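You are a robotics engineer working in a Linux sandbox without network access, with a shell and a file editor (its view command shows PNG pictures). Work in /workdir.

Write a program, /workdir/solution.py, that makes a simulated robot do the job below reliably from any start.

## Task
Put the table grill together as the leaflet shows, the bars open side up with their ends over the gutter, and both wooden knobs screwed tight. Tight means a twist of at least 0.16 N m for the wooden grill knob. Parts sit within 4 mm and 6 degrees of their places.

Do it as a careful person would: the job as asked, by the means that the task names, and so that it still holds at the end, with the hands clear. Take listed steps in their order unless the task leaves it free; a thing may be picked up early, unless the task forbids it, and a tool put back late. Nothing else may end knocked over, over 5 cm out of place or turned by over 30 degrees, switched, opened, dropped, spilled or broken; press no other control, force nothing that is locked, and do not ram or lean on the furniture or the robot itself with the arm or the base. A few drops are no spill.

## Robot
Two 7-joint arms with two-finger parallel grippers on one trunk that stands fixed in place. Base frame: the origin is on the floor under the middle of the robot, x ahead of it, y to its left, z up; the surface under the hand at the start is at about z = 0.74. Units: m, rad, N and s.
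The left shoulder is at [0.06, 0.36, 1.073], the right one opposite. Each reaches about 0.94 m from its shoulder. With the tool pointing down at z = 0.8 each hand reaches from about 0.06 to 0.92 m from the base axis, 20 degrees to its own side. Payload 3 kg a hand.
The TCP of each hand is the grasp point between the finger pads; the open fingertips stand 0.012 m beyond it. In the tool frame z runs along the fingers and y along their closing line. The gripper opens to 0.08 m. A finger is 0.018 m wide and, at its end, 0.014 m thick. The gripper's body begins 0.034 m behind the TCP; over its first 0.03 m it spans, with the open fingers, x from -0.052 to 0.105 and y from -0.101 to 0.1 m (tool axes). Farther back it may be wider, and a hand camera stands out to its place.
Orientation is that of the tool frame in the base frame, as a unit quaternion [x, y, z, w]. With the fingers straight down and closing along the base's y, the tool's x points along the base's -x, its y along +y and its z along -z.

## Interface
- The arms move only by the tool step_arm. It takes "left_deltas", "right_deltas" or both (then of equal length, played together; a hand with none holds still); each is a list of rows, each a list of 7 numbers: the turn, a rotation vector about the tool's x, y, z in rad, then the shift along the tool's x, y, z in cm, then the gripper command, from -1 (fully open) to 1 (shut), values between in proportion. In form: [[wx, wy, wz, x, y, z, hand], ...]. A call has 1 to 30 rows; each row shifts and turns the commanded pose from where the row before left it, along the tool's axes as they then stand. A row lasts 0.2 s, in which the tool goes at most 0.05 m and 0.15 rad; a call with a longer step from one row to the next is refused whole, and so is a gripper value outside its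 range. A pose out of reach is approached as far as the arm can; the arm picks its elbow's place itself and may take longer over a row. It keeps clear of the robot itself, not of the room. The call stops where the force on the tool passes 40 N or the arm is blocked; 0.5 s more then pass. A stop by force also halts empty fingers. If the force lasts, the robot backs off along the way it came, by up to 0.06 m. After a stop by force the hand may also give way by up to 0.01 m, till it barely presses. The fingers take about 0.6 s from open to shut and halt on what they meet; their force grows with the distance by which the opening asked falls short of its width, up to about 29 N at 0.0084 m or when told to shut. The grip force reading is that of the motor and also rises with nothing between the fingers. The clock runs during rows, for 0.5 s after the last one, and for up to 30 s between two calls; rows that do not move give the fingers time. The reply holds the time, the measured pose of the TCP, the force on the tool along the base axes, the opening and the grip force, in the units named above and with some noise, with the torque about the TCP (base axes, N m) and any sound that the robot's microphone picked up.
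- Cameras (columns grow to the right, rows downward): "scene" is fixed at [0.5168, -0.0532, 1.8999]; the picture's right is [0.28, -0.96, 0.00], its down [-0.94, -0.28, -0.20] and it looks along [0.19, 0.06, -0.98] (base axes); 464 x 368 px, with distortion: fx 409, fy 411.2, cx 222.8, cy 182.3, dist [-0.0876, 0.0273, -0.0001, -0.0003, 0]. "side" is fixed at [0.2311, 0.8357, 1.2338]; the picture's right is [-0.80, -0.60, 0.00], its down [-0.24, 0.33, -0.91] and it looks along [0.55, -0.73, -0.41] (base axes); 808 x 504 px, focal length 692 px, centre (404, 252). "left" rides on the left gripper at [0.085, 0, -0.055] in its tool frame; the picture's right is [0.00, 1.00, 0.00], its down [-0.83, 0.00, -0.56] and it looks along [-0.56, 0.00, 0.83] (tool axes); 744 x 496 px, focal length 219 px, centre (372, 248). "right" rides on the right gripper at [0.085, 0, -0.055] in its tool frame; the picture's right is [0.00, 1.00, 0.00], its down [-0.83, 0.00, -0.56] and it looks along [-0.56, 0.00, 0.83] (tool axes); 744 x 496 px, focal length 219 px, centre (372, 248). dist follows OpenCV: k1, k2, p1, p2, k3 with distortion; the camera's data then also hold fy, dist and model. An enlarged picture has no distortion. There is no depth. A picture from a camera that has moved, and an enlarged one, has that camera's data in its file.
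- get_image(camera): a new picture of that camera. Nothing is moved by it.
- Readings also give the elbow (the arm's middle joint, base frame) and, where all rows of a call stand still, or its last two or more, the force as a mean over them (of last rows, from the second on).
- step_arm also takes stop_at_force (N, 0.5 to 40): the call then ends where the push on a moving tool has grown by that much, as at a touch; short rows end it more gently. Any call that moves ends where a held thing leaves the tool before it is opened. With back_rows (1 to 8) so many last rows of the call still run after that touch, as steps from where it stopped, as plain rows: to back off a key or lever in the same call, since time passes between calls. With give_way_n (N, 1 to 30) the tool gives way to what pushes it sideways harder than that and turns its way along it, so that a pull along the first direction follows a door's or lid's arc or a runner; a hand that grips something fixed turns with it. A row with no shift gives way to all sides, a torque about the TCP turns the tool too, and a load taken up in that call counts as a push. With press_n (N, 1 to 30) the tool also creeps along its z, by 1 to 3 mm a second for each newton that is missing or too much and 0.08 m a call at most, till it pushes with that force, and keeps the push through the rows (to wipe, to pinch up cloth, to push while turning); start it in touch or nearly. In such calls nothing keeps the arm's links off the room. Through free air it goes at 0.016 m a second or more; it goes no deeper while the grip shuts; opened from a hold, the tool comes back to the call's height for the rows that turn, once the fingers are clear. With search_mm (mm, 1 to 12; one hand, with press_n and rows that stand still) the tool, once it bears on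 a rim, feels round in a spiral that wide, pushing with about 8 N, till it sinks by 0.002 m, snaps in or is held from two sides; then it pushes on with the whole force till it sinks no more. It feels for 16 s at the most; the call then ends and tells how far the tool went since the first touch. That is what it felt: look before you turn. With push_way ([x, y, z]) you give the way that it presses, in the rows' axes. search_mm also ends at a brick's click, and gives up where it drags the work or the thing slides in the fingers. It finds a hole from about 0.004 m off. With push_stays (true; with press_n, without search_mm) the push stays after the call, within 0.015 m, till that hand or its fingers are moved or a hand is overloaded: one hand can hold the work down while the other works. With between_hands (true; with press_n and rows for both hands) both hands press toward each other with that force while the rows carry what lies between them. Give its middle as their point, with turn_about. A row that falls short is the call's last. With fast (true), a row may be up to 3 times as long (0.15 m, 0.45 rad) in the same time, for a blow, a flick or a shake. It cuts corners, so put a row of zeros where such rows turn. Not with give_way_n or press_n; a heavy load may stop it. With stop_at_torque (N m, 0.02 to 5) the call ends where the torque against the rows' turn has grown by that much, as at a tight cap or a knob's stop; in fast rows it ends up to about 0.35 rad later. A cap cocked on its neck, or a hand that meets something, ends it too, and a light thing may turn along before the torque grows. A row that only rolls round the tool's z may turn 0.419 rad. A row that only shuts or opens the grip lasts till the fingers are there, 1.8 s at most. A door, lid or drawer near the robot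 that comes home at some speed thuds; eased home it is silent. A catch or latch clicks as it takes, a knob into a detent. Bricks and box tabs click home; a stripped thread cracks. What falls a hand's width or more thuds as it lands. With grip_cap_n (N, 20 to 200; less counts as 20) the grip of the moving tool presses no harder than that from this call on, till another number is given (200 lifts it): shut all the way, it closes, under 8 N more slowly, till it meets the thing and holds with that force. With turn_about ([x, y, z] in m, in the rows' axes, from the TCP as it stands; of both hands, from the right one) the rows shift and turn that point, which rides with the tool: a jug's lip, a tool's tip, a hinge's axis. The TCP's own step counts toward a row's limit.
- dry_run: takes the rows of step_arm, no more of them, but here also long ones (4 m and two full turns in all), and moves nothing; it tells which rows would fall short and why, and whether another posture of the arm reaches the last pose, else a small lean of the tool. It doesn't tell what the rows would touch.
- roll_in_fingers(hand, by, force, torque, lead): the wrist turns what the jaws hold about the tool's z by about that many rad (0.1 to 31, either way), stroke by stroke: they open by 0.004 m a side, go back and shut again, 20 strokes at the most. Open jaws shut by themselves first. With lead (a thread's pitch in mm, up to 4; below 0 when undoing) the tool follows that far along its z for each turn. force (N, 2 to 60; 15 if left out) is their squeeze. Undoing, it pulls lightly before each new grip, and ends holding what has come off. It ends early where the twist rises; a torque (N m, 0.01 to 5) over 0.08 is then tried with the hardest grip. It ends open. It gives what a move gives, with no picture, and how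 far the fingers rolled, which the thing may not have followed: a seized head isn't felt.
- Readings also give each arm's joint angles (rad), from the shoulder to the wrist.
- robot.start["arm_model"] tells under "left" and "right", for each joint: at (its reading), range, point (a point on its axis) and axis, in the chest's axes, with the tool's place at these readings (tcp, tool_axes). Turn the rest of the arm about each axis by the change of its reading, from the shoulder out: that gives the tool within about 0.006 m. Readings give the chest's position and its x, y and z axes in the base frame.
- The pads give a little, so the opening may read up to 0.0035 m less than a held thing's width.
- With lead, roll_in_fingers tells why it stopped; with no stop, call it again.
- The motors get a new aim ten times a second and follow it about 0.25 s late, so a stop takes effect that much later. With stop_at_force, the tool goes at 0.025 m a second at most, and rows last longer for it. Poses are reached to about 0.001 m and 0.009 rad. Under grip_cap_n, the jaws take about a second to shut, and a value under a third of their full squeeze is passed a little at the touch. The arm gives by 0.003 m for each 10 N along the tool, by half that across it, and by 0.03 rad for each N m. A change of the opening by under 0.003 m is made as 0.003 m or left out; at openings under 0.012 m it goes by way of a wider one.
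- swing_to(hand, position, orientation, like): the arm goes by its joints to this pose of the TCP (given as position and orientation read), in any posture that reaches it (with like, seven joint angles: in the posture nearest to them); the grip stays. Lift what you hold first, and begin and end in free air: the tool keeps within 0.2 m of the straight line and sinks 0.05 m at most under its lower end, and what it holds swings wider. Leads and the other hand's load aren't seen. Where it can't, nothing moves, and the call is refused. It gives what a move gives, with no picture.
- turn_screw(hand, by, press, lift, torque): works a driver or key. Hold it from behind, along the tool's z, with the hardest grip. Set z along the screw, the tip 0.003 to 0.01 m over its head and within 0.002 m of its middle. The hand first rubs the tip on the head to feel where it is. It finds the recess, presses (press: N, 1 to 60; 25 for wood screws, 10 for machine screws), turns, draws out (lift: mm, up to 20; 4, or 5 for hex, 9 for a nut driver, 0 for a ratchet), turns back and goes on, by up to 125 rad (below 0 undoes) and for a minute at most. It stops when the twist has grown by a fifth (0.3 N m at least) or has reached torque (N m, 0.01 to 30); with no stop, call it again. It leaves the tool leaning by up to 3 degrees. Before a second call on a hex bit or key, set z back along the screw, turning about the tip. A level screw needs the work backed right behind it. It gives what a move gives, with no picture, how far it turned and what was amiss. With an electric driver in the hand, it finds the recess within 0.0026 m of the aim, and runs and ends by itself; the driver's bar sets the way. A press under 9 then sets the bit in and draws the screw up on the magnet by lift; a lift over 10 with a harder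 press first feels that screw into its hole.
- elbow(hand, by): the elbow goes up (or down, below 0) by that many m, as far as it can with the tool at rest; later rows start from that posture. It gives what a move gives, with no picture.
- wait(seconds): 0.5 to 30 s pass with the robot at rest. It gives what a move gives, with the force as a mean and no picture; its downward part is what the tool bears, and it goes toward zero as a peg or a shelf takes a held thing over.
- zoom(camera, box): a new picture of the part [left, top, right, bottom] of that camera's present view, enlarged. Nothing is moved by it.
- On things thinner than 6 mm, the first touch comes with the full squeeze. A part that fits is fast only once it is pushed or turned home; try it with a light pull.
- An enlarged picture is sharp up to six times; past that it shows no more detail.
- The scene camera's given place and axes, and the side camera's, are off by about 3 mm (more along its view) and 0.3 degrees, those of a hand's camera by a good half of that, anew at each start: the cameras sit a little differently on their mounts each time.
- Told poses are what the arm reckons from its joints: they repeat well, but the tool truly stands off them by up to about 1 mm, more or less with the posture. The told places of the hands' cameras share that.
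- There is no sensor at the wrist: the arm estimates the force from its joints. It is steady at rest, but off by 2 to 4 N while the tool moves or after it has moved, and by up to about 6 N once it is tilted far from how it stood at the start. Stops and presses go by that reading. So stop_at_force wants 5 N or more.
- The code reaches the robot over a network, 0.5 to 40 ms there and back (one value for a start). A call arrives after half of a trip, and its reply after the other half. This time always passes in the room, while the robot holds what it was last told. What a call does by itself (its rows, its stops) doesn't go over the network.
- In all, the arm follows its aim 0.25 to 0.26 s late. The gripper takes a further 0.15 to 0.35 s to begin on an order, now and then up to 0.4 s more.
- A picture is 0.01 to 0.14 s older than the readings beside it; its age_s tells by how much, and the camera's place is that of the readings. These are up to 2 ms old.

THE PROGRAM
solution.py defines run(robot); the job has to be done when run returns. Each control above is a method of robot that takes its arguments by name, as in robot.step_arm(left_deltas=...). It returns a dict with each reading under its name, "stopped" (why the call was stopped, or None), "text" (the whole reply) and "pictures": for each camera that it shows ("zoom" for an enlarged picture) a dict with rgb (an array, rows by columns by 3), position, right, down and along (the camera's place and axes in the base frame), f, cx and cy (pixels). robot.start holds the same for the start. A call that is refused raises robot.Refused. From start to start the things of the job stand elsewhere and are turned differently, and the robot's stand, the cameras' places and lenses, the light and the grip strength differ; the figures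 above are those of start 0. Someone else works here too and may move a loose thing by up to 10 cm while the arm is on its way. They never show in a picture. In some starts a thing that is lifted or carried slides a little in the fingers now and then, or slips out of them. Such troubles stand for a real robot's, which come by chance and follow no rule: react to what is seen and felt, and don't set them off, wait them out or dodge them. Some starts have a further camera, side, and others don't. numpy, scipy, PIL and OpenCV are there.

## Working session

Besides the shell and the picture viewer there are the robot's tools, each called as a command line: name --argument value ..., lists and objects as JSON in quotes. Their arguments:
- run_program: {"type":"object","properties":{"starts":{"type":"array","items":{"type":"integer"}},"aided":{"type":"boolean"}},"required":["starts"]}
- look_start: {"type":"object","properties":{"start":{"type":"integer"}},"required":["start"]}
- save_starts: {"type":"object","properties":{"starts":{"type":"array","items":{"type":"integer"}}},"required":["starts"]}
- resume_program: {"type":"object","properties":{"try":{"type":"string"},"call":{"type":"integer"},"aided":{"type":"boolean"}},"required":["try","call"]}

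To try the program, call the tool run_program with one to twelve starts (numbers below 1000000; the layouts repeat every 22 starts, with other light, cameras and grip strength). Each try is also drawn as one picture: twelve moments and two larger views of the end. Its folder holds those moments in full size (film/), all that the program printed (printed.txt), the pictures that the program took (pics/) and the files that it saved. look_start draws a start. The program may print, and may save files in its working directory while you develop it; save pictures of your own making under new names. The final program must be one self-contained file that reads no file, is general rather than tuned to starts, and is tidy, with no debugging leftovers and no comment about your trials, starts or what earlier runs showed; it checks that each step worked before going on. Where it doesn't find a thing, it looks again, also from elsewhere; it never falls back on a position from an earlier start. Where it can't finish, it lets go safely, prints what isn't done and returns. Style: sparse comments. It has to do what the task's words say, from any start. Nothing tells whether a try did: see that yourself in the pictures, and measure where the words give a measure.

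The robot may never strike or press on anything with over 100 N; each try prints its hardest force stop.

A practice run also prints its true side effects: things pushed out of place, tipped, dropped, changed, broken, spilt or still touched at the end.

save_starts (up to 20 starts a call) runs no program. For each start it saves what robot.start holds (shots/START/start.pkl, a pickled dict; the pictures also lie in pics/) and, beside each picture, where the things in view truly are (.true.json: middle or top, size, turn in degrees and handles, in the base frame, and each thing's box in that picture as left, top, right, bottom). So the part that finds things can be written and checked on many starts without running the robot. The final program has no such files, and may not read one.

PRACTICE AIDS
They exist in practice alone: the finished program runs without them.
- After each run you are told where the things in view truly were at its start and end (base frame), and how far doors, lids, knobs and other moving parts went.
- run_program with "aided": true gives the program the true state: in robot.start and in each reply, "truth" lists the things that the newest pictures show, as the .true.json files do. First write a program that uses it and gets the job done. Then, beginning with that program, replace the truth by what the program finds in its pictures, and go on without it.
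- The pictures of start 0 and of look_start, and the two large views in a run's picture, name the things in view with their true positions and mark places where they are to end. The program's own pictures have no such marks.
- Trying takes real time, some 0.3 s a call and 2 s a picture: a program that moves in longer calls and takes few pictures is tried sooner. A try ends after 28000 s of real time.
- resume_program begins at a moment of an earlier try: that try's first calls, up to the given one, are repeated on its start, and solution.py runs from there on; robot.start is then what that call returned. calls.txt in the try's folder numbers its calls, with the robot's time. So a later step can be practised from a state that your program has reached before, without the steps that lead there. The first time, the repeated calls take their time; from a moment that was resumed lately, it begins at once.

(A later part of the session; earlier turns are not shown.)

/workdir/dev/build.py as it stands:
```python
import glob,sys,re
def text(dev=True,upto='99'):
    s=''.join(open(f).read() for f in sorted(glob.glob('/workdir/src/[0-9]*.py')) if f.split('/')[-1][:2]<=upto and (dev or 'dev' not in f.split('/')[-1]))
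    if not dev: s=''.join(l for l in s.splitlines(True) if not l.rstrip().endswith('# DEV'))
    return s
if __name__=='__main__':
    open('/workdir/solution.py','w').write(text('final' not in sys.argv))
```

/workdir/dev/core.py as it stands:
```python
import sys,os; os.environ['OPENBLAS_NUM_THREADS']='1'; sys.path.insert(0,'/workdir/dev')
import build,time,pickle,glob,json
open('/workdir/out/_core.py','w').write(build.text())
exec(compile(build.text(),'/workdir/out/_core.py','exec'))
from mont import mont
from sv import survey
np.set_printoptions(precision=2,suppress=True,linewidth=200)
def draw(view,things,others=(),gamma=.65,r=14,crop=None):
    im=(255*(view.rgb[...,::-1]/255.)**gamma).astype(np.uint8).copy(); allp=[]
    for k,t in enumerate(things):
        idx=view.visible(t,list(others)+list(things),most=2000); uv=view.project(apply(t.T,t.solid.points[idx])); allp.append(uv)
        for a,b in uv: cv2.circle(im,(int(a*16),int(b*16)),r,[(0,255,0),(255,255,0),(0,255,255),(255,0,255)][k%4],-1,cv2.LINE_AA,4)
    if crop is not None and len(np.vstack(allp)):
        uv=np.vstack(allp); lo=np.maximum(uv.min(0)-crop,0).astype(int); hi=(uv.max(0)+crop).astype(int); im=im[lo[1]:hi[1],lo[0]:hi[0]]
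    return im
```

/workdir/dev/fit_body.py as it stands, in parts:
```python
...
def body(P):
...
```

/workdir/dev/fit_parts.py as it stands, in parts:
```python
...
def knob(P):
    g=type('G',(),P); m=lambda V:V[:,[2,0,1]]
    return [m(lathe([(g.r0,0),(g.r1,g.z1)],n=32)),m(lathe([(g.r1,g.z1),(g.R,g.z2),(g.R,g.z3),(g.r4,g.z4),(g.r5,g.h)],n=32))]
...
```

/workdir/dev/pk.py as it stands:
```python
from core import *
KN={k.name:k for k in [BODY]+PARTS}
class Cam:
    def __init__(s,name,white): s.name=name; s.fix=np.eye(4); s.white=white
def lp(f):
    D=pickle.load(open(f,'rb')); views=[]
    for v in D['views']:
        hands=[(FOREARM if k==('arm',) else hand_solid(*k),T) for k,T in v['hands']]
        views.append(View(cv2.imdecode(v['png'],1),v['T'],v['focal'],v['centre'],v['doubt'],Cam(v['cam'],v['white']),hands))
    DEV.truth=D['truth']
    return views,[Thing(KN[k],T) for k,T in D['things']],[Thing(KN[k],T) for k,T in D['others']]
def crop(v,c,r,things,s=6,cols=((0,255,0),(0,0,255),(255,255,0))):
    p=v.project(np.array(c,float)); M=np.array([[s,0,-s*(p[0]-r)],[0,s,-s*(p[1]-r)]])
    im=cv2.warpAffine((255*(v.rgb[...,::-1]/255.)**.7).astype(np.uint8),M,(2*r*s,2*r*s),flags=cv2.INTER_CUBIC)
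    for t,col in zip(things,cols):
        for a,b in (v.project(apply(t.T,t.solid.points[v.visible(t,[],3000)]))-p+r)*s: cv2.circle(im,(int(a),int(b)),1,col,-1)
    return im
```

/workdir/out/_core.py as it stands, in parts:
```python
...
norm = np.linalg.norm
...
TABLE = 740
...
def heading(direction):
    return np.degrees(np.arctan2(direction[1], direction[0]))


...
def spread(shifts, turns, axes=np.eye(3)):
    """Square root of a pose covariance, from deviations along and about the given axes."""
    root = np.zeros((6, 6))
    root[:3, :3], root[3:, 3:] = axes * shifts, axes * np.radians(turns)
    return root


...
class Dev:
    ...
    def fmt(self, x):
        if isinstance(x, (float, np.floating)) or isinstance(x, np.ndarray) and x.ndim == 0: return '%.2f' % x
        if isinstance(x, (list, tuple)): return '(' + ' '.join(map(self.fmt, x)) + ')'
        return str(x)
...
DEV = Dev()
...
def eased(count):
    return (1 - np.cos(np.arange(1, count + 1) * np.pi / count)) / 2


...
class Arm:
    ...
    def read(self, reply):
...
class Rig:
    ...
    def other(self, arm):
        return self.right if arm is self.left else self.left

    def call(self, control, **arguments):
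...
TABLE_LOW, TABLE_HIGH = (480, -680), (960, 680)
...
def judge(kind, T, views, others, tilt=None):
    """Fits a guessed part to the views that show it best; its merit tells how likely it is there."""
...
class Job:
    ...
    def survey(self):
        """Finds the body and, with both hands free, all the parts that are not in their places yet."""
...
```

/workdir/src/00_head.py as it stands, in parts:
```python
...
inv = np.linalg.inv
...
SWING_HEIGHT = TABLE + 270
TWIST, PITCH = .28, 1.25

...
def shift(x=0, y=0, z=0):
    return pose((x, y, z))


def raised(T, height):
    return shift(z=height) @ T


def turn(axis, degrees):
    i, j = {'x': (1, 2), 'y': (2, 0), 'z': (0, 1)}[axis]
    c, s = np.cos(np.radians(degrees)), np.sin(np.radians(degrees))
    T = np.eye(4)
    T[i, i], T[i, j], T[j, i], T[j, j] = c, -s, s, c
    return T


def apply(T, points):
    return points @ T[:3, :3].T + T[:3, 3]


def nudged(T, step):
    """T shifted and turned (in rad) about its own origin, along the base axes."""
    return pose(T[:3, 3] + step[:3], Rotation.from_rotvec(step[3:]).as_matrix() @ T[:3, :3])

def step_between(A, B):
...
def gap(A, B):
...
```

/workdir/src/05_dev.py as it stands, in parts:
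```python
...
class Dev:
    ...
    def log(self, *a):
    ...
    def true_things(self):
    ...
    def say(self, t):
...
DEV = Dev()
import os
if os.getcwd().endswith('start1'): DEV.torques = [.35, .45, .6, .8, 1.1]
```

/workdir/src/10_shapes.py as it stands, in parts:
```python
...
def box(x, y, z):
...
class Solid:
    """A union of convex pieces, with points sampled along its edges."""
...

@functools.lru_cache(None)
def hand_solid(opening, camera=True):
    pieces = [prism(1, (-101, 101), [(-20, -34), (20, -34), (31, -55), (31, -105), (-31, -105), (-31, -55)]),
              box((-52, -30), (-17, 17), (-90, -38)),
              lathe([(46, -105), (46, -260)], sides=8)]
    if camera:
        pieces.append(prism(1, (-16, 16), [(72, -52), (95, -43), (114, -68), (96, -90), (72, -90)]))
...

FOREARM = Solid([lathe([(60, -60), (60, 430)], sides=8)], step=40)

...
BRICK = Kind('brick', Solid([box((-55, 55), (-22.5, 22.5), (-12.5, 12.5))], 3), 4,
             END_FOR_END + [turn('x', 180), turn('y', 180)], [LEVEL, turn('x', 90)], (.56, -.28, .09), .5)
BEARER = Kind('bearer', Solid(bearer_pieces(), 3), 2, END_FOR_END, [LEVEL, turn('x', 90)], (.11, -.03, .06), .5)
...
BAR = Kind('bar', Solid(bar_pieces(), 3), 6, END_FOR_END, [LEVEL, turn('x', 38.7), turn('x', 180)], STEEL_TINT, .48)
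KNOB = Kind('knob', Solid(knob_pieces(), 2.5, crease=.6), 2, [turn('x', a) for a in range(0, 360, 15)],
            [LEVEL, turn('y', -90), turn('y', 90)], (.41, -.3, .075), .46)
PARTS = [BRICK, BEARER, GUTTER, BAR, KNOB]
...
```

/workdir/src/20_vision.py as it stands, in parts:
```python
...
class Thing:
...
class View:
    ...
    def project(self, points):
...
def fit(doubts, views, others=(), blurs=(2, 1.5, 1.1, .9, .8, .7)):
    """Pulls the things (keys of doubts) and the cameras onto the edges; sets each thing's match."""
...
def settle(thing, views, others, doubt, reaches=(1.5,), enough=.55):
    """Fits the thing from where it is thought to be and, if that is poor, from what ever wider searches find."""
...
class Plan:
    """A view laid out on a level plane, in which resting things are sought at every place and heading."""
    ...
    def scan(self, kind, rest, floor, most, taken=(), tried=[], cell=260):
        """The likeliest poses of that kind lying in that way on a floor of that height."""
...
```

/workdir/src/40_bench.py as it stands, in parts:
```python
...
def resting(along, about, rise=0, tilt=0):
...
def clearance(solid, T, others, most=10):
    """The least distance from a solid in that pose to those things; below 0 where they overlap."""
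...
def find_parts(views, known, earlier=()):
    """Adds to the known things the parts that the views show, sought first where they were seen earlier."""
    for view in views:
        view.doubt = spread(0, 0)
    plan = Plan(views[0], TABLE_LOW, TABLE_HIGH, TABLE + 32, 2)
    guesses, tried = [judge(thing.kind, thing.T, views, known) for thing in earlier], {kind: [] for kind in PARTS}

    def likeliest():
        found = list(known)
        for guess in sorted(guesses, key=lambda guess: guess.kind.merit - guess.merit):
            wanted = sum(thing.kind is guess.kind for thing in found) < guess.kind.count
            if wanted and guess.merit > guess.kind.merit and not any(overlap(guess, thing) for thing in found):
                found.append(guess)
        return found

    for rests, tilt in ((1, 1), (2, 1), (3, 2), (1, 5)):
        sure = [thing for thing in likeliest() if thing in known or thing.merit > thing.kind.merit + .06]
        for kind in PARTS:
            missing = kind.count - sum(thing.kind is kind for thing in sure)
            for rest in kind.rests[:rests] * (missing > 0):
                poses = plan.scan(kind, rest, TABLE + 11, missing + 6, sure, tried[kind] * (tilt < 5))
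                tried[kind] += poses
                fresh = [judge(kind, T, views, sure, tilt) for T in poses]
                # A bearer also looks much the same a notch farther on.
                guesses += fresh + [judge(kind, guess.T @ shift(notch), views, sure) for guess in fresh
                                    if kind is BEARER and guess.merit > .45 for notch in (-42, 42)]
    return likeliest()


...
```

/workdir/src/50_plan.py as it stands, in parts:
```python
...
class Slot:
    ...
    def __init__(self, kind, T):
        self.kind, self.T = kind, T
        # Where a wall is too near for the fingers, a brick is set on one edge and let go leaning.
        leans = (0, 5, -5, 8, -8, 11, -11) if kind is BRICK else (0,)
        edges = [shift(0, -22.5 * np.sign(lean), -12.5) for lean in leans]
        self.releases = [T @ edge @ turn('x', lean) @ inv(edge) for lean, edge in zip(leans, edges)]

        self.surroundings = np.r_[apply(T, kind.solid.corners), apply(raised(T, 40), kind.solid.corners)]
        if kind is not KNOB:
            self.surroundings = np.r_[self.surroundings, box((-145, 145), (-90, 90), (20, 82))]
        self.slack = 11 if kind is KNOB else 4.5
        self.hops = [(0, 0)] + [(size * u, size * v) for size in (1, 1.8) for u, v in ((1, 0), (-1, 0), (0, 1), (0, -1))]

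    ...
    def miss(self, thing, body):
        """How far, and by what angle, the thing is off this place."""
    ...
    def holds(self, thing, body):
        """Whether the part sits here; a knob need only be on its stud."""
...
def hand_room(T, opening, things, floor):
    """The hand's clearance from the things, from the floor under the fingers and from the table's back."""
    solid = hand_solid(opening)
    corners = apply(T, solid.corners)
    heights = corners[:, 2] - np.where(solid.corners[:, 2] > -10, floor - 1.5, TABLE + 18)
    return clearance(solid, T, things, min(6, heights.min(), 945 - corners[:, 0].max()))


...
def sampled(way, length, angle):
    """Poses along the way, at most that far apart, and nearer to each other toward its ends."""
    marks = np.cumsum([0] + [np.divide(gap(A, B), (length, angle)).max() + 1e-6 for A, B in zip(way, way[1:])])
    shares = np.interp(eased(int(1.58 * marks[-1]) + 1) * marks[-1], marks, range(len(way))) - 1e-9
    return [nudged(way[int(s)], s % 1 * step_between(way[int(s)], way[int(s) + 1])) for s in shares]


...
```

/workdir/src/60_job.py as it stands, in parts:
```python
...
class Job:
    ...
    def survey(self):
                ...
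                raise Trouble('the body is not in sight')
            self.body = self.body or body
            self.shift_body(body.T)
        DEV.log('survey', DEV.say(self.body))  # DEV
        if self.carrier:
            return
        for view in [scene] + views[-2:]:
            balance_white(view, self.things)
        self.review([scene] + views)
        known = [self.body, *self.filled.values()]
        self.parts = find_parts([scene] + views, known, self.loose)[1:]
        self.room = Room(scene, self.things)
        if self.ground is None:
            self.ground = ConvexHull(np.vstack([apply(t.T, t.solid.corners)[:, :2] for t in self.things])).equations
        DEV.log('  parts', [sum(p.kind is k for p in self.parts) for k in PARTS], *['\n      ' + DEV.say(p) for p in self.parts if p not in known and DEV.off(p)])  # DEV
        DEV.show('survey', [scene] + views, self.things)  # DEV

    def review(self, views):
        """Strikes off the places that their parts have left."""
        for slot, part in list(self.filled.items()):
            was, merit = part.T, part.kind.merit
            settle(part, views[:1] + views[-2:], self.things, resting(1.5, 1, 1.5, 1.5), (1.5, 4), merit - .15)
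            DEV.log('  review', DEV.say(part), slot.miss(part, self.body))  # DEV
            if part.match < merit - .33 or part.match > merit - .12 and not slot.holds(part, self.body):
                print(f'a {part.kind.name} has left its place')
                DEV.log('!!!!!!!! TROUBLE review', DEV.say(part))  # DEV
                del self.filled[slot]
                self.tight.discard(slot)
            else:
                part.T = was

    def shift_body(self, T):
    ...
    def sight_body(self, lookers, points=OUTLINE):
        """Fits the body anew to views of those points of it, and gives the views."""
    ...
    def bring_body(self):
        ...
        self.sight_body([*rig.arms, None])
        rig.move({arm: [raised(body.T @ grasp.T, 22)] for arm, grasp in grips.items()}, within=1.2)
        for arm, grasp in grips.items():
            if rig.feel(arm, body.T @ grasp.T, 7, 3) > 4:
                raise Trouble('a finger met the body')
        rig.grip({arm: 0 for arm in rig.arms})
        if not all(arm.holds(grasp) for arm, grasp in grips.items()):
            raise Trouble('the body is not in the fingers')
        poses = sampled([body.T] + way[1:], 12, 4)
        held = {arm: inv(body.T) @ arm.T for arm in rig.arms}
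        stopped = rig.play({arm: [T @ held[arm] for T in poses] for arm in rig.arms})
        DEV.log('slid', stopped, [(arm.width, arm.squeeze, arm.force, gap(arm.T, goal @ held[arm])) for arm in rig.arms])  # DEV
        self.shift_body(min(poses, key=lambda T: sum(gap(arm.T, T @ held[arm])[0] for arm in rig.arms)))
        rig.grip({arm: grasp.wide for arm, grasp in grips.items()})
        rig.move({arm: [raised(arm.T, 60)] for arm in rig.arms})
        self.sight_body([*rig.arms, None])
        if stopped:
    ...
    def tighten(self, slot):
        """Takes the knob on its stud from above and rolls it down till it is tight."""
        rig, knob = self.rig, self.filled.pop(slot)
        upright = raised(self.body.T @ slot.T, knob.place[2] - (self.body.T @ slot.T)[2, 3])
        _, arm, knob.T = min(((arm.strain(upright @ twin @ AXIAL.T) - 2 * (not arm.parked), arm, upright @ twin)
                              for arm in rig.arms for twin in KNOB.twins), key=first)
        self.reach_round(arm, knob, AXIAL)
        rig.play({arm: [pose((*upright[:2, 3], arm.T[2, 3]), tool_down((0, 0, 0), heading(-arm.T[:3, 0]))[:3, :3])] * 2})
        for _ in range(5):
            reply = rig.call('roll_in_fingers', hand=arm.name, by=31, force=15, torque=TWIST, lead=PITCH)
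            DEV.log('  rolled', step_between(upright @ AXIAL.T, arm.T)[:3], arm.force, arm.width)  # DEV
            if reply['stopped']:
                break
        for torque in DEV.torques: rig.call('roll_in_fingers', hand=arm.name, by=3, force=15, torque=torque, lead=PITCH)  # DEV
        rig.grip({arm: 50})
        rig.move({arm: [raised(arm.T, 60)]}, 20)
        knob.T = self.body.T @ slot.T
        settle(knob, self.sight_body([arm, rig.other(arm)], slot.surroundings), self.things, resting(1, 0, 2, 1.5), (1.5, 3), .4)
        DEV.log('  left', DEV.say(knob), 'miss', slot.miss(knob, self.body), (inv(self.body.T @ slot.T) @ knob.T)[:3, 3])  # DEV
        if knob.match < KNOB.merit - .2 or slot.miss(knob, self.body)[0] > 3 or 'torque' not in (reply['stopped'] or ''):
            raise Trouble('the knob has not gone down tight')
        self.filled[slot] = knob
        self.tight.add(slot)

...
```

```bash
cd /workdir && for f in runs/01[67]_*/log.txt; do echo -n "$(echo $f | cut -d/ -f2 | cut -d_ -f2):$(grep -m1 ' shut ' $f | awk '{print $5}') "; done; echo; grep -B4 "not gone down" runs/017_start1/log.txt | cut -c1-220; grep -E "rolled:" runs/017_start{5,9,16,17,19,20}/log.txt | grep "twist" | awk '{print $1,$(NF-3),$NF}' | tr '\n' ' '; echo; grep -B3 "no room to take" runs/017_start{2,3,16}/log.txt | cut -c14-200; grep -B5 "did not get round the bar" runs/017_start3/log.txt | cut -c1-200;  grep -E "shove" runs/017_start*/log.txt | grep -v "shove inf inf" | cut -c10-200; grep -hE "missed|dry|swing " runs/017_start*/log.txt | cut -c1-300 | head
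```

```text
start0:29.40 start13:45.30 start15:29.30 start6:30.10 start1:34.70 start12:30.00 start14:21.50 start16:41.90 start17:33.10 start19:34.10 start2:20.90 start20:24.20 start3:33.10 start5:40.90 start7:30.50 start9:30.90 
[525 1285s]    ! roll_in_fingers  | fingers rolled: 3.002 / strokes: 3
[526 1310s]    ! roll_in_fingers  | fingers rolled: 3.002 / strokes: 3
[530 1312s]    body [673.1  19.  740.6] yaw -90.5 pitch 0.0 roll 0.3 m 0.38 err[ 3.6 -1.   0.6] 1
[530 1312s]   left knob [671.  191.7 830. ] yaw -24.9 pitch 88.1 roll -65.9 m 0.42 err[ 1.  -1.3  2. ] 2 miss (3.54 2.17) [ 1.5 -3.2 -0.4]
[530 1312s] !!!!!!!! TROUBLE the knob has not gone down tight
runs/017_start5/log.txt:[408 3.648 4 runs/017_start5/log.txt:[465 4.259 4 runs/017_start9/log.txt:[432 4.084 4 runs/017_start9/log.txt:[476 2.356 3 runs/017_start16/log.txt:[615 3.648 4 runs/017_start16/log.txt:[673 2.356 3 runs/017_start17/log.txt:[437 4.102 4 runs/017_start17/log.txt:[485 2.356 3 runs/017_start19/log.txt:[434 3.648 4 runs/017_start19/log.txt:[483 2.356 3 runs/017_start20/log.txt:[399 3.595 4 runs/017_start20/log.txt:[455 4.102 4 
t2/log.txt-[351 474s] == fill knob [173.   0.  88.]
t2/log.txt-[351 474s] plan 10.63 left [648.5 333.1 767.5] [-17.   0.   0.] [ 0.  0. -1.]
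t2/log.txt-[354 480s]   seen knob [653.6 340.7 767.2] yaw -29.9 pitch 0.2 roll 3.6 m 0.54 err[ 0.6 -0.3  0.2] 90
t2/log.txt:[354 480s] !!!!!!!! TROUBLE there is no room to take the knob so

t3/log.txt-[448 826s]    swung right (0.30 0.22) [ -42.9  -51.5   19.5  170.9   52.1   61.7 -101.8]
t3/log.txt-[450 832s]    swung left (0.37 0.31) [-36.5  -2.7  42.8 139.6  61.8  14.8 102.8]
t3/log.txt-[452 834s]   seen knob [623.8 324.  765.9] yaw 153.9 pitch -2.4 roll -0.7 m 0.53 err[-0.2  0.  -1.1] 103
t3/log.txt:[452 834s] !!!!!!!! TROUBLE there is no room to take the knob so

t16/log.txt-[151 201s] plan 9.27 right [ 858.  -245.6  751.1] [ 4.1  0.  14.9] [-0.3  0.  -0.9]
t16/log.txt-[152 210s]    swung left (0.30 0.17) [ -42.8  -51.7   19.5  170.9   51.9   61.7 -101.5]
t16/log.txt-[156 217s]   seen brick [ 857.3 -245.5  751.5] yaw 108.7 pitch 0.8 roll -0.2 m 0.73 err[ 0.3  0.5 -0.5] 1
t16/log.txt:[156 217s] !!!!!!!! TROUBLE there is no room to take the brick so
[211 321s]    swung left (0.80 0.39) [ 7.2 35.3 -4.7 76.6 -0.6 69.6  7.3]
[213 323s]   seen bar [811.3 312.5 767.2] yaw 3.9 pitch -1.1 roll -0.0 m 0.48 err[0.3 0.5 1.2] 1
[215 324s]   seen bar [811.3 312.6 766.9] yaw 4.0 pitch -0.7 roll -0.2 m 0.54 err[0.3 0.6 0.9] 1
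[217 328s]    ! step_arm stopped in row 9 (left hand): the force on the tool changed by as much as was asked | 
[217 328s]   down 6.12 [0.7 0.3 6.1] [-0.3  0.   0.2] 8.00
[217 328s] !!!!!!!! TROUBLE the fingers did not get round the bar
start14/log.txt:[204 283s] shove inf 6.47 (right [  -0.5   -0.9   -0.    -0.9    0.5    0.     0.     0.    -1.   745.7 -339.7  788. ] [-10.9 -10.3   0. ])
start14/log.txt:[208 299s]   shoved [-10.9 -10.3   0. ] [3.9 1.1 5.2]
start14/log.txt:[310 424s] shove 8.39 5.85 (right [  -0.9   -0.5   -0.    -0.5    0.9    0.     0.     0.    -1.   736.4 -334.7  789.7] [15.   0.2  0. ])
start14/log.txt:[316 447s]   shoved [15.   0.2  0. ] [ 0.  -0.5  2.2]
start14/log.txt:[341 470s] shove 8.31 5.79 (right [  -0.9   -0.5   -0.    -0.5    0.9    0.     0.     0.    -1.   739.7 -334.6  789.7] [15.   0.2  0. ])
start14/log.txt:[347 490s]   shoved [15.   0.2  0. ] [-0.2  0.6  0.8]
start14/log.txt:[412 563s] shove 8.47 5.95 (right [  -0.5   -0.9   -0.    -0.9    0.5    0.     0.     0.    -1.   743.9 -335.5  790.1] [15.   0.2  0. ])
start14/log.txt:[418 586s]   shoved [15.   0.2  0. ] [-4.8 -1.1 11. ]
start14/log.txt:[443 609s] shove 7.97 5.64 (right [  -0.9   -0.5   -0.    -0.5    0.9    0.     0.     0.    -1.   750.3 -335.3  789.3] [15.   0.2  0. ])
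start14/log.txt:[449 631s]   shoved [15.   0.2  0. ] [-4.7 -1.3  8. ]
start14/log.txt:[512 704s] shove 8.50 5.98 (right [  -0.9    0.5   -0.     0.5    0.9    0.     0.    -0.    -1.   757.1 -335.6  790.3] [15.   0.2  0. ])
start14/log.txt:[518 726s]   shoved [15.   0.2  0. ] [ 0.  -0.8  2.7]
start14/log.txt:[543 749s] shove 8.70 6.07 (right [  -0.9   -0.5   -0.    -0.5    0.9    0.     0.     0.    -1.   759.8 -335.2  791.3] [15.   0.2  0. ])
start14/log.txt:[549 770s]   shoved [15.   0.2  0. ] [-4.4 -0.8  7.4]
start14/log.txt:[612 842s] shove 8.64 6.13 (right [  -0.9   -0.5   -0.    -0.5    0.9    0.     0.     0.    -1.   772.  -336.7  790.2] [15.   0.2  0. ])
start14/log.txt:[618 865s]   shoved [15.   0.2  0. ] [-3.6 -2.6  8.3]
start14/log.txt:[681 937s] shove 8.79 6.24 (right [  -0.9   -0.5   -0.    -0.5    0.9    0.     0.     0.    -1.   781.7 -336.9  790.8] [15.   0.2  0. ])
start14/log.txt:[687 960s]   shoved [15.   0.2  0. ] [-4.6 -2.1  6.8]
start16/log.txt:[119 162s] shove inf 11.69 (right [  -0.8   -0.4   -0.5   -0.5    0.9    0.     0.4    0.2   -0.9  890.9 -266.6  779.1] [-58.6  28.2   0. ])
start16/log.txt:[123 178s]   shoved [-58.6  28.2   0. ] [ 2.6 -0.3  6.2]
start16/log.txt:[186 242s] shove 13.15 7.57 (right [  -0.8   -0.5   -0.3   -0.5    0.9    0.     0.2    0.1   -1.   855.2 -247.1  778. ] [-31.4  15.4   0. ])
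start16/log.txt:[192 266s]   shoved [-31.4  15.4   0. ] [ 3.1 -1.7  4.6]
start7/log.txt:[152 204s] shove inf 7.32 (right [  -0.9   -0.5   -0.    -0.5    0.9    0.     0.     0.    -1.   843.9 -337.5  785.1] [-10.6 -10.7   0. ])
start7/log.txt:[156 218s]   shoved [-10.6 -10.7   0. ] [3.  2.  3.6]
start7/log.txt:[258 346s] shove 9.11 6.01 (right [  -0.5    0.9   -0.     0.9    0.5    0.     0.    -0.    -1.   832.4 -335.5  787.8] [-14.9  -1.4   0. ])
start7/log.txt:[264 369s]   shoved [-14.9  -1.4   0. ] [ 1.3 -0.3  2.7]
start7/log.txt:[327 443s] shove 9.22 6.53 (right [  -0.9   -0.5   -0.    -0.5    0.9    0.     0.     0.    -1.   817.7 -336.7  789.1] [-14.9  -1.4   0. ])
start7/log.txt:[333 465s]   shoved [-14.9  -1.4   0. ] [3.1 2.1 1.2]
start7/log.txt:[396 538s] shove 9.10 6.34 (right [  -0.5    0.9   -0.     0.9    0.5    0.     0.    -0.    -1.   804.8 -340.4  787.9] [-14.9  -1.4   0. ])
start7/log.txt:[402 561s]   shoved [-14.9  -1.4   0. ] [3.3 3.7 2.4]
start7/log.txt:[466 636s] shove 9.40 6.48 (right [  -0.9   -0.5   -0.    -0.5    0.9    0.     0.     0.    -1.   791.1 -340.6  789.2] [-14.9  -1.5   0. ])
start7/log.txt:[472 658s]   shoved [-14.9  -1.5   0. ] [3.7 2.3 2.8]
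start7/log.txt:[535 730s] shove 8.52 6.05 (right [  -0.9   -0.5   -0.    -0.5    0.9    0.     0.     0.    -1.   778.  -342.7  785.9] [-14.9  -1.4   0. ])
start7/log.txt:[541 752s]   shoved [-14.9  -1.4   0. ] [4.4 2.6 3. ]
```

```bash
cd /workdir/dev && ls ../runs/017_start12/d*survey.pkl | head -3; python3 - <<'E'
from pk import *
f=sorted(glob.glob('../runs/017_start12/d*survey.pkl'))[0]
V,T,O=lp(f)
print([t for t in DEV.truth if 'knob' in t['name']])
c=np.array([581,439,760.])
print([v.camera.name for v in V],[v.project(c) for v in V])
cv2.imwrite('m.jpg',np.hstack([crop(V[0],c,50,[],5),crop(V[1],c,62,[],4)[:496].repeat(1,0) if 0 else crop(V[1],c,50,[],5),crop(V[3],c,50,[],5)]))
for v in V: v.doubt=spread(0,0)
plan=Plan(V[0],TABLE_LOW,TABLE_HIGH,TABLE+32,2)
known=[t for t in T]
for rest in KNOB.rests[:1]:
    for P in plan.scan(KNOB,rest,TABLE+11,7,known):
        print(P[:3,3],int(heading(P[:3,0])),[DEV.fmt((g.place,np.degrees(np.arcsin(g.T[2,0])),g.match,g.merit)) for g in (judge(KNOB,P,V,known,t) for t in (1,5))] if norm(P[:3,3]-c)<40 else '')
E
```

```text
../runs/017_start12/d026_survey.pkl
../runs/017_start12/d074_survey.pkl
../runs/017_start12/d181_survey.pkl
[{'name': 'wooden grill knob', 'centre': [0.581, 0.439, 0.76], 'size': [0.032, 0.032, 0.052], 'yaw': 108.0, 'tilt': 101, 'foot_top_z': [0.734, 0.785]}, {'name': 'wooden grill knob', 'centre': [0.608, 0.18, 0.756], 'size': [0.032, 0.032, 0.052], 'yaw': 92.0, 'tilt': 90, 'foot_top_z': [0.738, 0.774]}]
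['scene', 'left', 'right', 'left', 'right'] [array([1067.04,  181.71]), array([507.28,  73.93]), array([1422.69,   79.13]), array([579.52, 118.39]), array([1041.43,  114.52])]
[584.04 431.77 767.  ] -1 ['([580.4  437.2  756.94] 0.17 0.18 0.30)', '([580.76 436.24 759.2 ] 12.25 0.20 0.32)']
[ 851.97 -466.26  767.  ] 176 
[847.98 234.3  767.  ] 75 
[794.12 234.3  767.  ] 157 
[703.73 254.24 767.  ] -1 
[834.02 223.72 767.  ] 157 
[875.91 427.78 767.  ] 169 
```

View /workdir/dev/m.jpg

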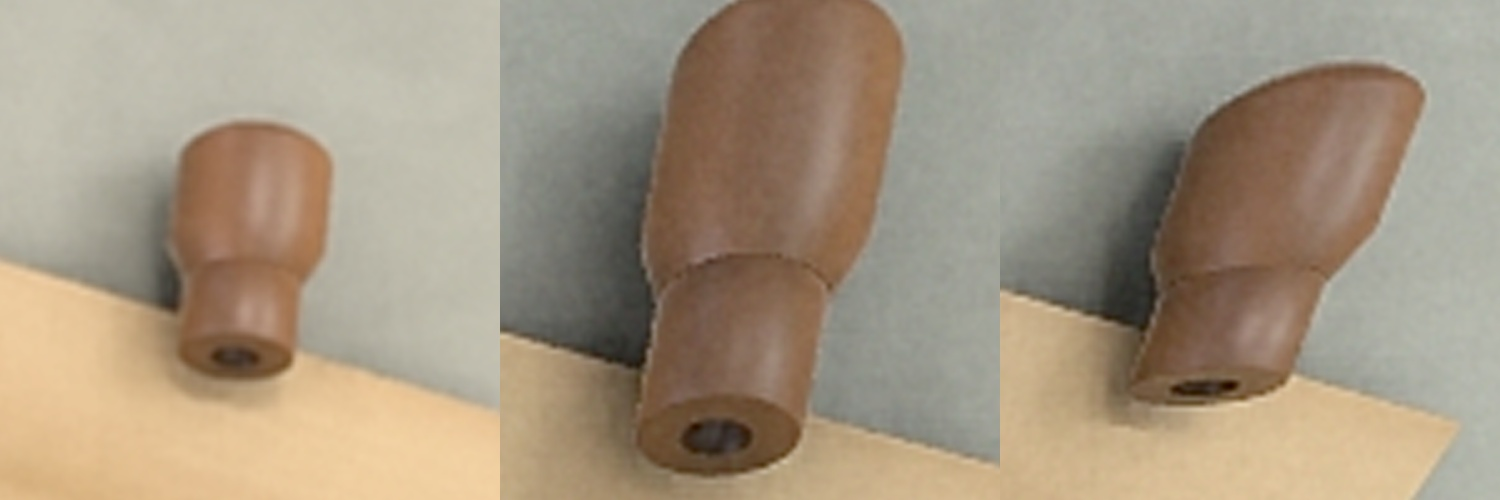

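```bash
cd /workdir && cat > dev/ed.py <<'E'
def sub(f,a,b):
    f='/workdir/src/'+f; s=open(f).read(); assert s.count(a)==1,(f,a,s.count(a)); open(f,'w').write(s.replace(a,b))
E
cd dev && python3 - <<'E'
from ed import sub
sub('40_bench.py','''                fresh = [judge(kind, T, views, sure, tilt) for T in poses]
                # A bearer also looks much the same a notch farther on.
                guesses += fresh + [judge(kind, guess.T @ shift(notch), views, sure) for guess in fresh
                                    if kind is BEARER and guess.merit > .45 for notch in (-42, 42)]
''','''                for T in poses:
                    guess = judge(kind, T, views, sure, tilt)
                    guesses.append(guess)
                    # A bearer looks much the same a notch farther on, and a knob end for end.
                    if kind is BEARER and guess.merit > .45:
                        guesses += [judge(kind, guess.T @ shift(notch), views, sure) for notch in (-42, 42)]
                    if kind is KNOB and .2 < guess.merit < .6:
                        guesses.append(judge(kind, guess.T @ turn('z', 180), views, sure, max(tilt, 3)))
''')
sub('10_shapes.py','''FOREARM = ''','''@functools.lru_cache(None)
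def jaw_space(opening):
    return Solid([box((-9, 9), (-opening / 2, opening / 2), (-7, 12))], step=7)


FOREARM = ''')
sub('50_plan.py','''    """The hand's clearance from the things, from the floor under the fingers and from the table's back."""
''','''    """The clearance of the hand, and of the space that its jaws shut on, from the things, the floor and the table's back."""
''')
sub('50_plan.py','''    return clearance(solid, T, things, min(6, heights.min(), 945 - corners[:, 0].max()))
''','''    room = clearance(solid, T, things, min(6, heights.min(), 945 - corners[:, 0].max()))
    return clearance(jaw_space(opening), T, things, room) if room > -.3 and opening > 20 else room
''')
sub('50_plan.py','''    """Poses along the way, at most that far apart, and nearer to each other toward its ends."""
    marks = np.cumsum([0] + [np.divide(gap(A, B), (length, angle)).max() + 1e-6 for A, B in zip(way, way[1:])])
    shares = np.interp(eased(int(1.58 * marks[-1]) + 1) * marks[-1], marks, range(len(way))) - 1e-9
    return [nudged(way[int(s)], s % 1 * step_between(way[int(s)], way[int(s) + 1])) for s in shares]
''','''    """Poses along the way, at most that far apart, with its corners rounded and its ends eased."""
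    steps = []
    for A, B in zip(way, way[1:]):
        count = int(np.divide(gap(A, B), (length, angle)).max()) + 1
        steps += [step_between(A, B) / count] * count
    window = np.hanning(int(12 / angle) + 3)[1:-1]
    steps = np.transpose([np.convolve(column, window / window.sum()) for column in np.transpose(steps)])
    return list(itertools.accumulate(steps, nudged, initial=way[0]))[1:]
''')
sub('60_job.py','way[1:], 12, 4)','way[1:], 6, 1.5)')
sub('60_job.py','''        self.review([scene] + views)
''','''        self.review([scene] + afar + views[-2:])
''')
sub('60_job.py','''        for slot, part in list(self.filled.items()):
            was, merit = part.T, part.kind.merit
            settle(part, views[:1] + views[-2:], self.things, resting(1.5, 1, 1.5, 1.5), (1.5, 4), merit - .15)
            DEV.log('  review', DEV.say(part), slot.miss(part, self.body))  # DEV
            if part.match < merit - .33 or part.match > merit - .12 and not slot.holds(part, self.body):
                print(f'a {part.kind.name} has left its place')
                DEV.log('!!!!!!!! TROUBLE review', DEV.say(part))  # DEV
                del self.filled[slot]
                self.tight.discard(slot)
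            else:
                part.T = was
''','''        covered = any(slot.kind is BAR for slot in self.filled)
        for slot, part in list(self.filled.items()):
            if covered and part.kind in (BRICK, BEARER):
                continue
            others = [thing for thing in self.things if thing is not part]
            there, anywhere = Thing(part.kind, part.T), Thing(part.kind, part.T)
            fit({there: resting(.7, .4, .5, .4)}, [copy.copy(view) for view in views], others)
            settle(anywhere, [copy.copy(view) for view in views], others, resting(1.5, 1, 1.5, 1.5), (3,))
            DEV.log('  review', DEV.say(anywhere), slot.miss(anywhere, self.body), there.match)  # DEV
            if there.match < part.kind.merit - .3 or anywhere.match > there.match + .08 and not slot.holds(anywhere, self.body):
                print(f'a {part.kind.name} has left its place')
                DEV.log('!!!!!!!! TROUBLE review', DEV.say(anywhere))  # DEV
                part.T = anywhere.T
                del self.filled[slot]
                self.tight.discard(slot)
''')
sub('60_job.py','''        for _ in range(5):
            reply = rig.call('roll_in_fingers', hand=arm.name, by=31, force=15, torque=TWIST, lead=PITCH)
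''','''        # The knob slips in the fingers at a twist that goes with their strength.
        twist = float(np.clip(.0105 * arm.squeeze, 1.25 * TIGHT, 1.75 * TIGHT))
        for _ in range(5):
            reply = rig.call('roll_in_fingers', hand=arm.name, by=31, force=15, torque=twist, lead=PITCH)
''')
sub('00_head.py','TWIST, PITCH = .28, 1.25','TIGHT, PITCH = .16, 1.25')
sub('60_job.py','''        settle(knob, self.sight_body([arm, rig.other(arm)], slot.surroundings), self.things, resting(1, 0, 2, 1.5), (1.5, 3), .4)
''','''        views = self.sight_body([arm, rig.other(arm), None], slot.surroundings)
        settle(knob, views, self.things, resting(1, 0, 2, 1.5), (1.5, 3), .4)
''')
sub('60_job.py','''        if knob.match < KNOB.merit - .2 or slot.miss(knob, self.body)[0] > 3 or 'torque' not in (reply['stopped'] or ''):
''','''        seated = slot.holds(knob, self.body) and apply(inv(self.body.T @ slot.T), knob.place)[0] < 3
        if knob.match < KNOB.merit - .2 or not seated or 'torque' not in (reply['stopped'] or ''):
''')
sub('50_plan.py','''        self.surroundings = np.r_[apply(T, kind.solid.corners), apply(raised(T, 40), kind.solid.corners)]
        if kind is not KNOB:
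            self.surroundings = np.r_[self.surroundings, box((-145, 145), (-90, 90), (20, 82))]
''','''        walls = box((.35 * T[0, 3], .83 * T[0, 3]) if kind is KNOB else (-145, 145), (-90, 90), (20, 82))
        self.surroundings = np.r_[apply(T, kind.solid.corners), apply(raised(T, 40), kind.solid.corners), walls]
''')
sub('05_dev.py','''
import os
if os.getcwd().endswith('start1'): DEV.torques = [.35, .45, .6, .8, 1.1]''','')
E
cat > t_find.py <<'E'
from pk import *
for f in sys.argv[1:]:
    V,T,O=lp(f); t0=time.time()
    found=find_parts(V,[T[0]]); tr=DEV.true_things()
    e=lambda t:min(norm(u.place-t.place) for u in tr if u.kind is t.kind)
    print(f[8:],'%.0fs'%(time.time()-t0),'|'.join('%s %s/%d %.2f e%.0f'%(k.name[:3],sum(e(t)<7 for t in found if t.kind is k),k.count,min([t.merit for t in found if t.kind is k and e(t)<7]+[9]),max([e(t) for t in found if t.kind is k]+[0])) for k in PARTS),flush=True)
E
ls ../runs/01[67]_*/d02*survey.pkl | xargs -n 8 -P 2 python3 t_find.py
```

```text
017_start19/d024_survey.pkl 11s bri 4/4 0.66 e2|bea 2/2 0.62 e1|gut 1/1 0.54 e1|bar 6/6 0.55 e2|kno 2/2 0.66 e2
016_start0/d027_survey.pkl 11s bri 4/4 0.75 e2|bea 2/2 0.66 e3|gut 1/1 0.50 e2|bar 6/6 0.59 e1|kno 2/2 0.67 e1
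016_start13/d027_survey.pkl 11s bri 4/4 0.62 e2|bea 2/2 0.65 e1|gut 1/1 0.52 e0|bar 6/6 0.60 e2|kno 2/2 0.69 e1
017_start2/d028_survey.pkl 11s bri 4/4 0.73 e2|bea 2/2 0.68 e1|gut 1/1 0.63 e1|bar 6/6 0.56 e6|kno 2/2 0.60 e1
016_start15/d029_survey.pkl 11s bri 4/4 0.71 e2|bea 2/2 0.66 e2|gut 1/1 0.53 e1|bar 6/6 0.58 e2|kno 2/2 0.69 e1
017_start20/d026_survey.pkl 11s bri 4/4 0.72 e1|bea 2/2 0.75 e1|gut 1/1 0.60 e1|bar 6/6 0.62 e2|kno 2/2 0.64 e1
016_start6/d027_survey.pkl 11s bri 4/4 0.75 e1|bea 2/2 0.67 e1|gut 1/1 0.60 e1|bar 6/6 0.63 e2|kno 2/2 0.66 e2
017_start3/d029_survey.pkl 25s bri 4/4 0.70 e2|bea 2/2 0.65 e1|gut 1/1 0.50 e4|bar 5/6 0.51 e13|kno 2/2 0.53 e2
017_start5/d027_survey.pkl 11s bri 4/4 0.69 e1|bea 2/2 0.72 e1|gut 1/1 0.56 e2|bar 6/6 0.55 e2|kno 2/2 0.64 e1
017_start1/d029_survey.pkl 26s bri 4/4 0.71 e1|bea 2/2 0.66 e1|gut 1/1 0.57 e1|bar 6/6 0.51 e3|kno 2/2 0.64 e2
017_start7/d027_survey.pkl 11s bri 4/4 0.65 e3|bea 2/2 0.66 e1|gut 1/1 0.50 e2|bar 6/6 0.58 e1|kno 2/2 0.70 e1
017_start12/d026_survey.pkl 11s bri 4/4 0.58 e2|bea 2/2 0.56 e1|gut 1/1 0.51 e1|bar 6/6 0.62 e2|kno 2/2 0.60 e1
017_start9/d026_survey.pkl 11s bri 4/4 0.67 e2|bea 2/2 0.62 e1|gut 1/1 0.59 e1|bar 6/6 0.56 e1|kno 2/2 0.64 e2
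017_start14/d027_survey.pkl 11s bri 4/4 0.77 e2|bea 2/2 0.67 e2|gut 1/1 0.53 e1|bar 6/6 0.55 e2|kno 2/2 0.64 e1
017_start17/d026_survey.pkl 11s bri 4/4 0.70 e2|bea 2/2 0.67 e1|gut 1/1 0.59 e1|bar 6/6 0.56 e1|kno 2/2 0.69 e1
```

```bash
cd /workdir && python3 dev/build.py && cd dev && python3 t_plan.py 12 14
```

```text
12 (660,-30 ok) | r7 r7 | r11 r12 | r2 r7 | r2 | l2 l3 l3 l3 l4 l3 | l5 l10* 19s
14 (660,0 ok) | r7 r8 | r11 r13 | r2 r2 (650,-40 ok) | r2 | l3 l4 l3 l3 l4 l4 | l12* l5 17s
```

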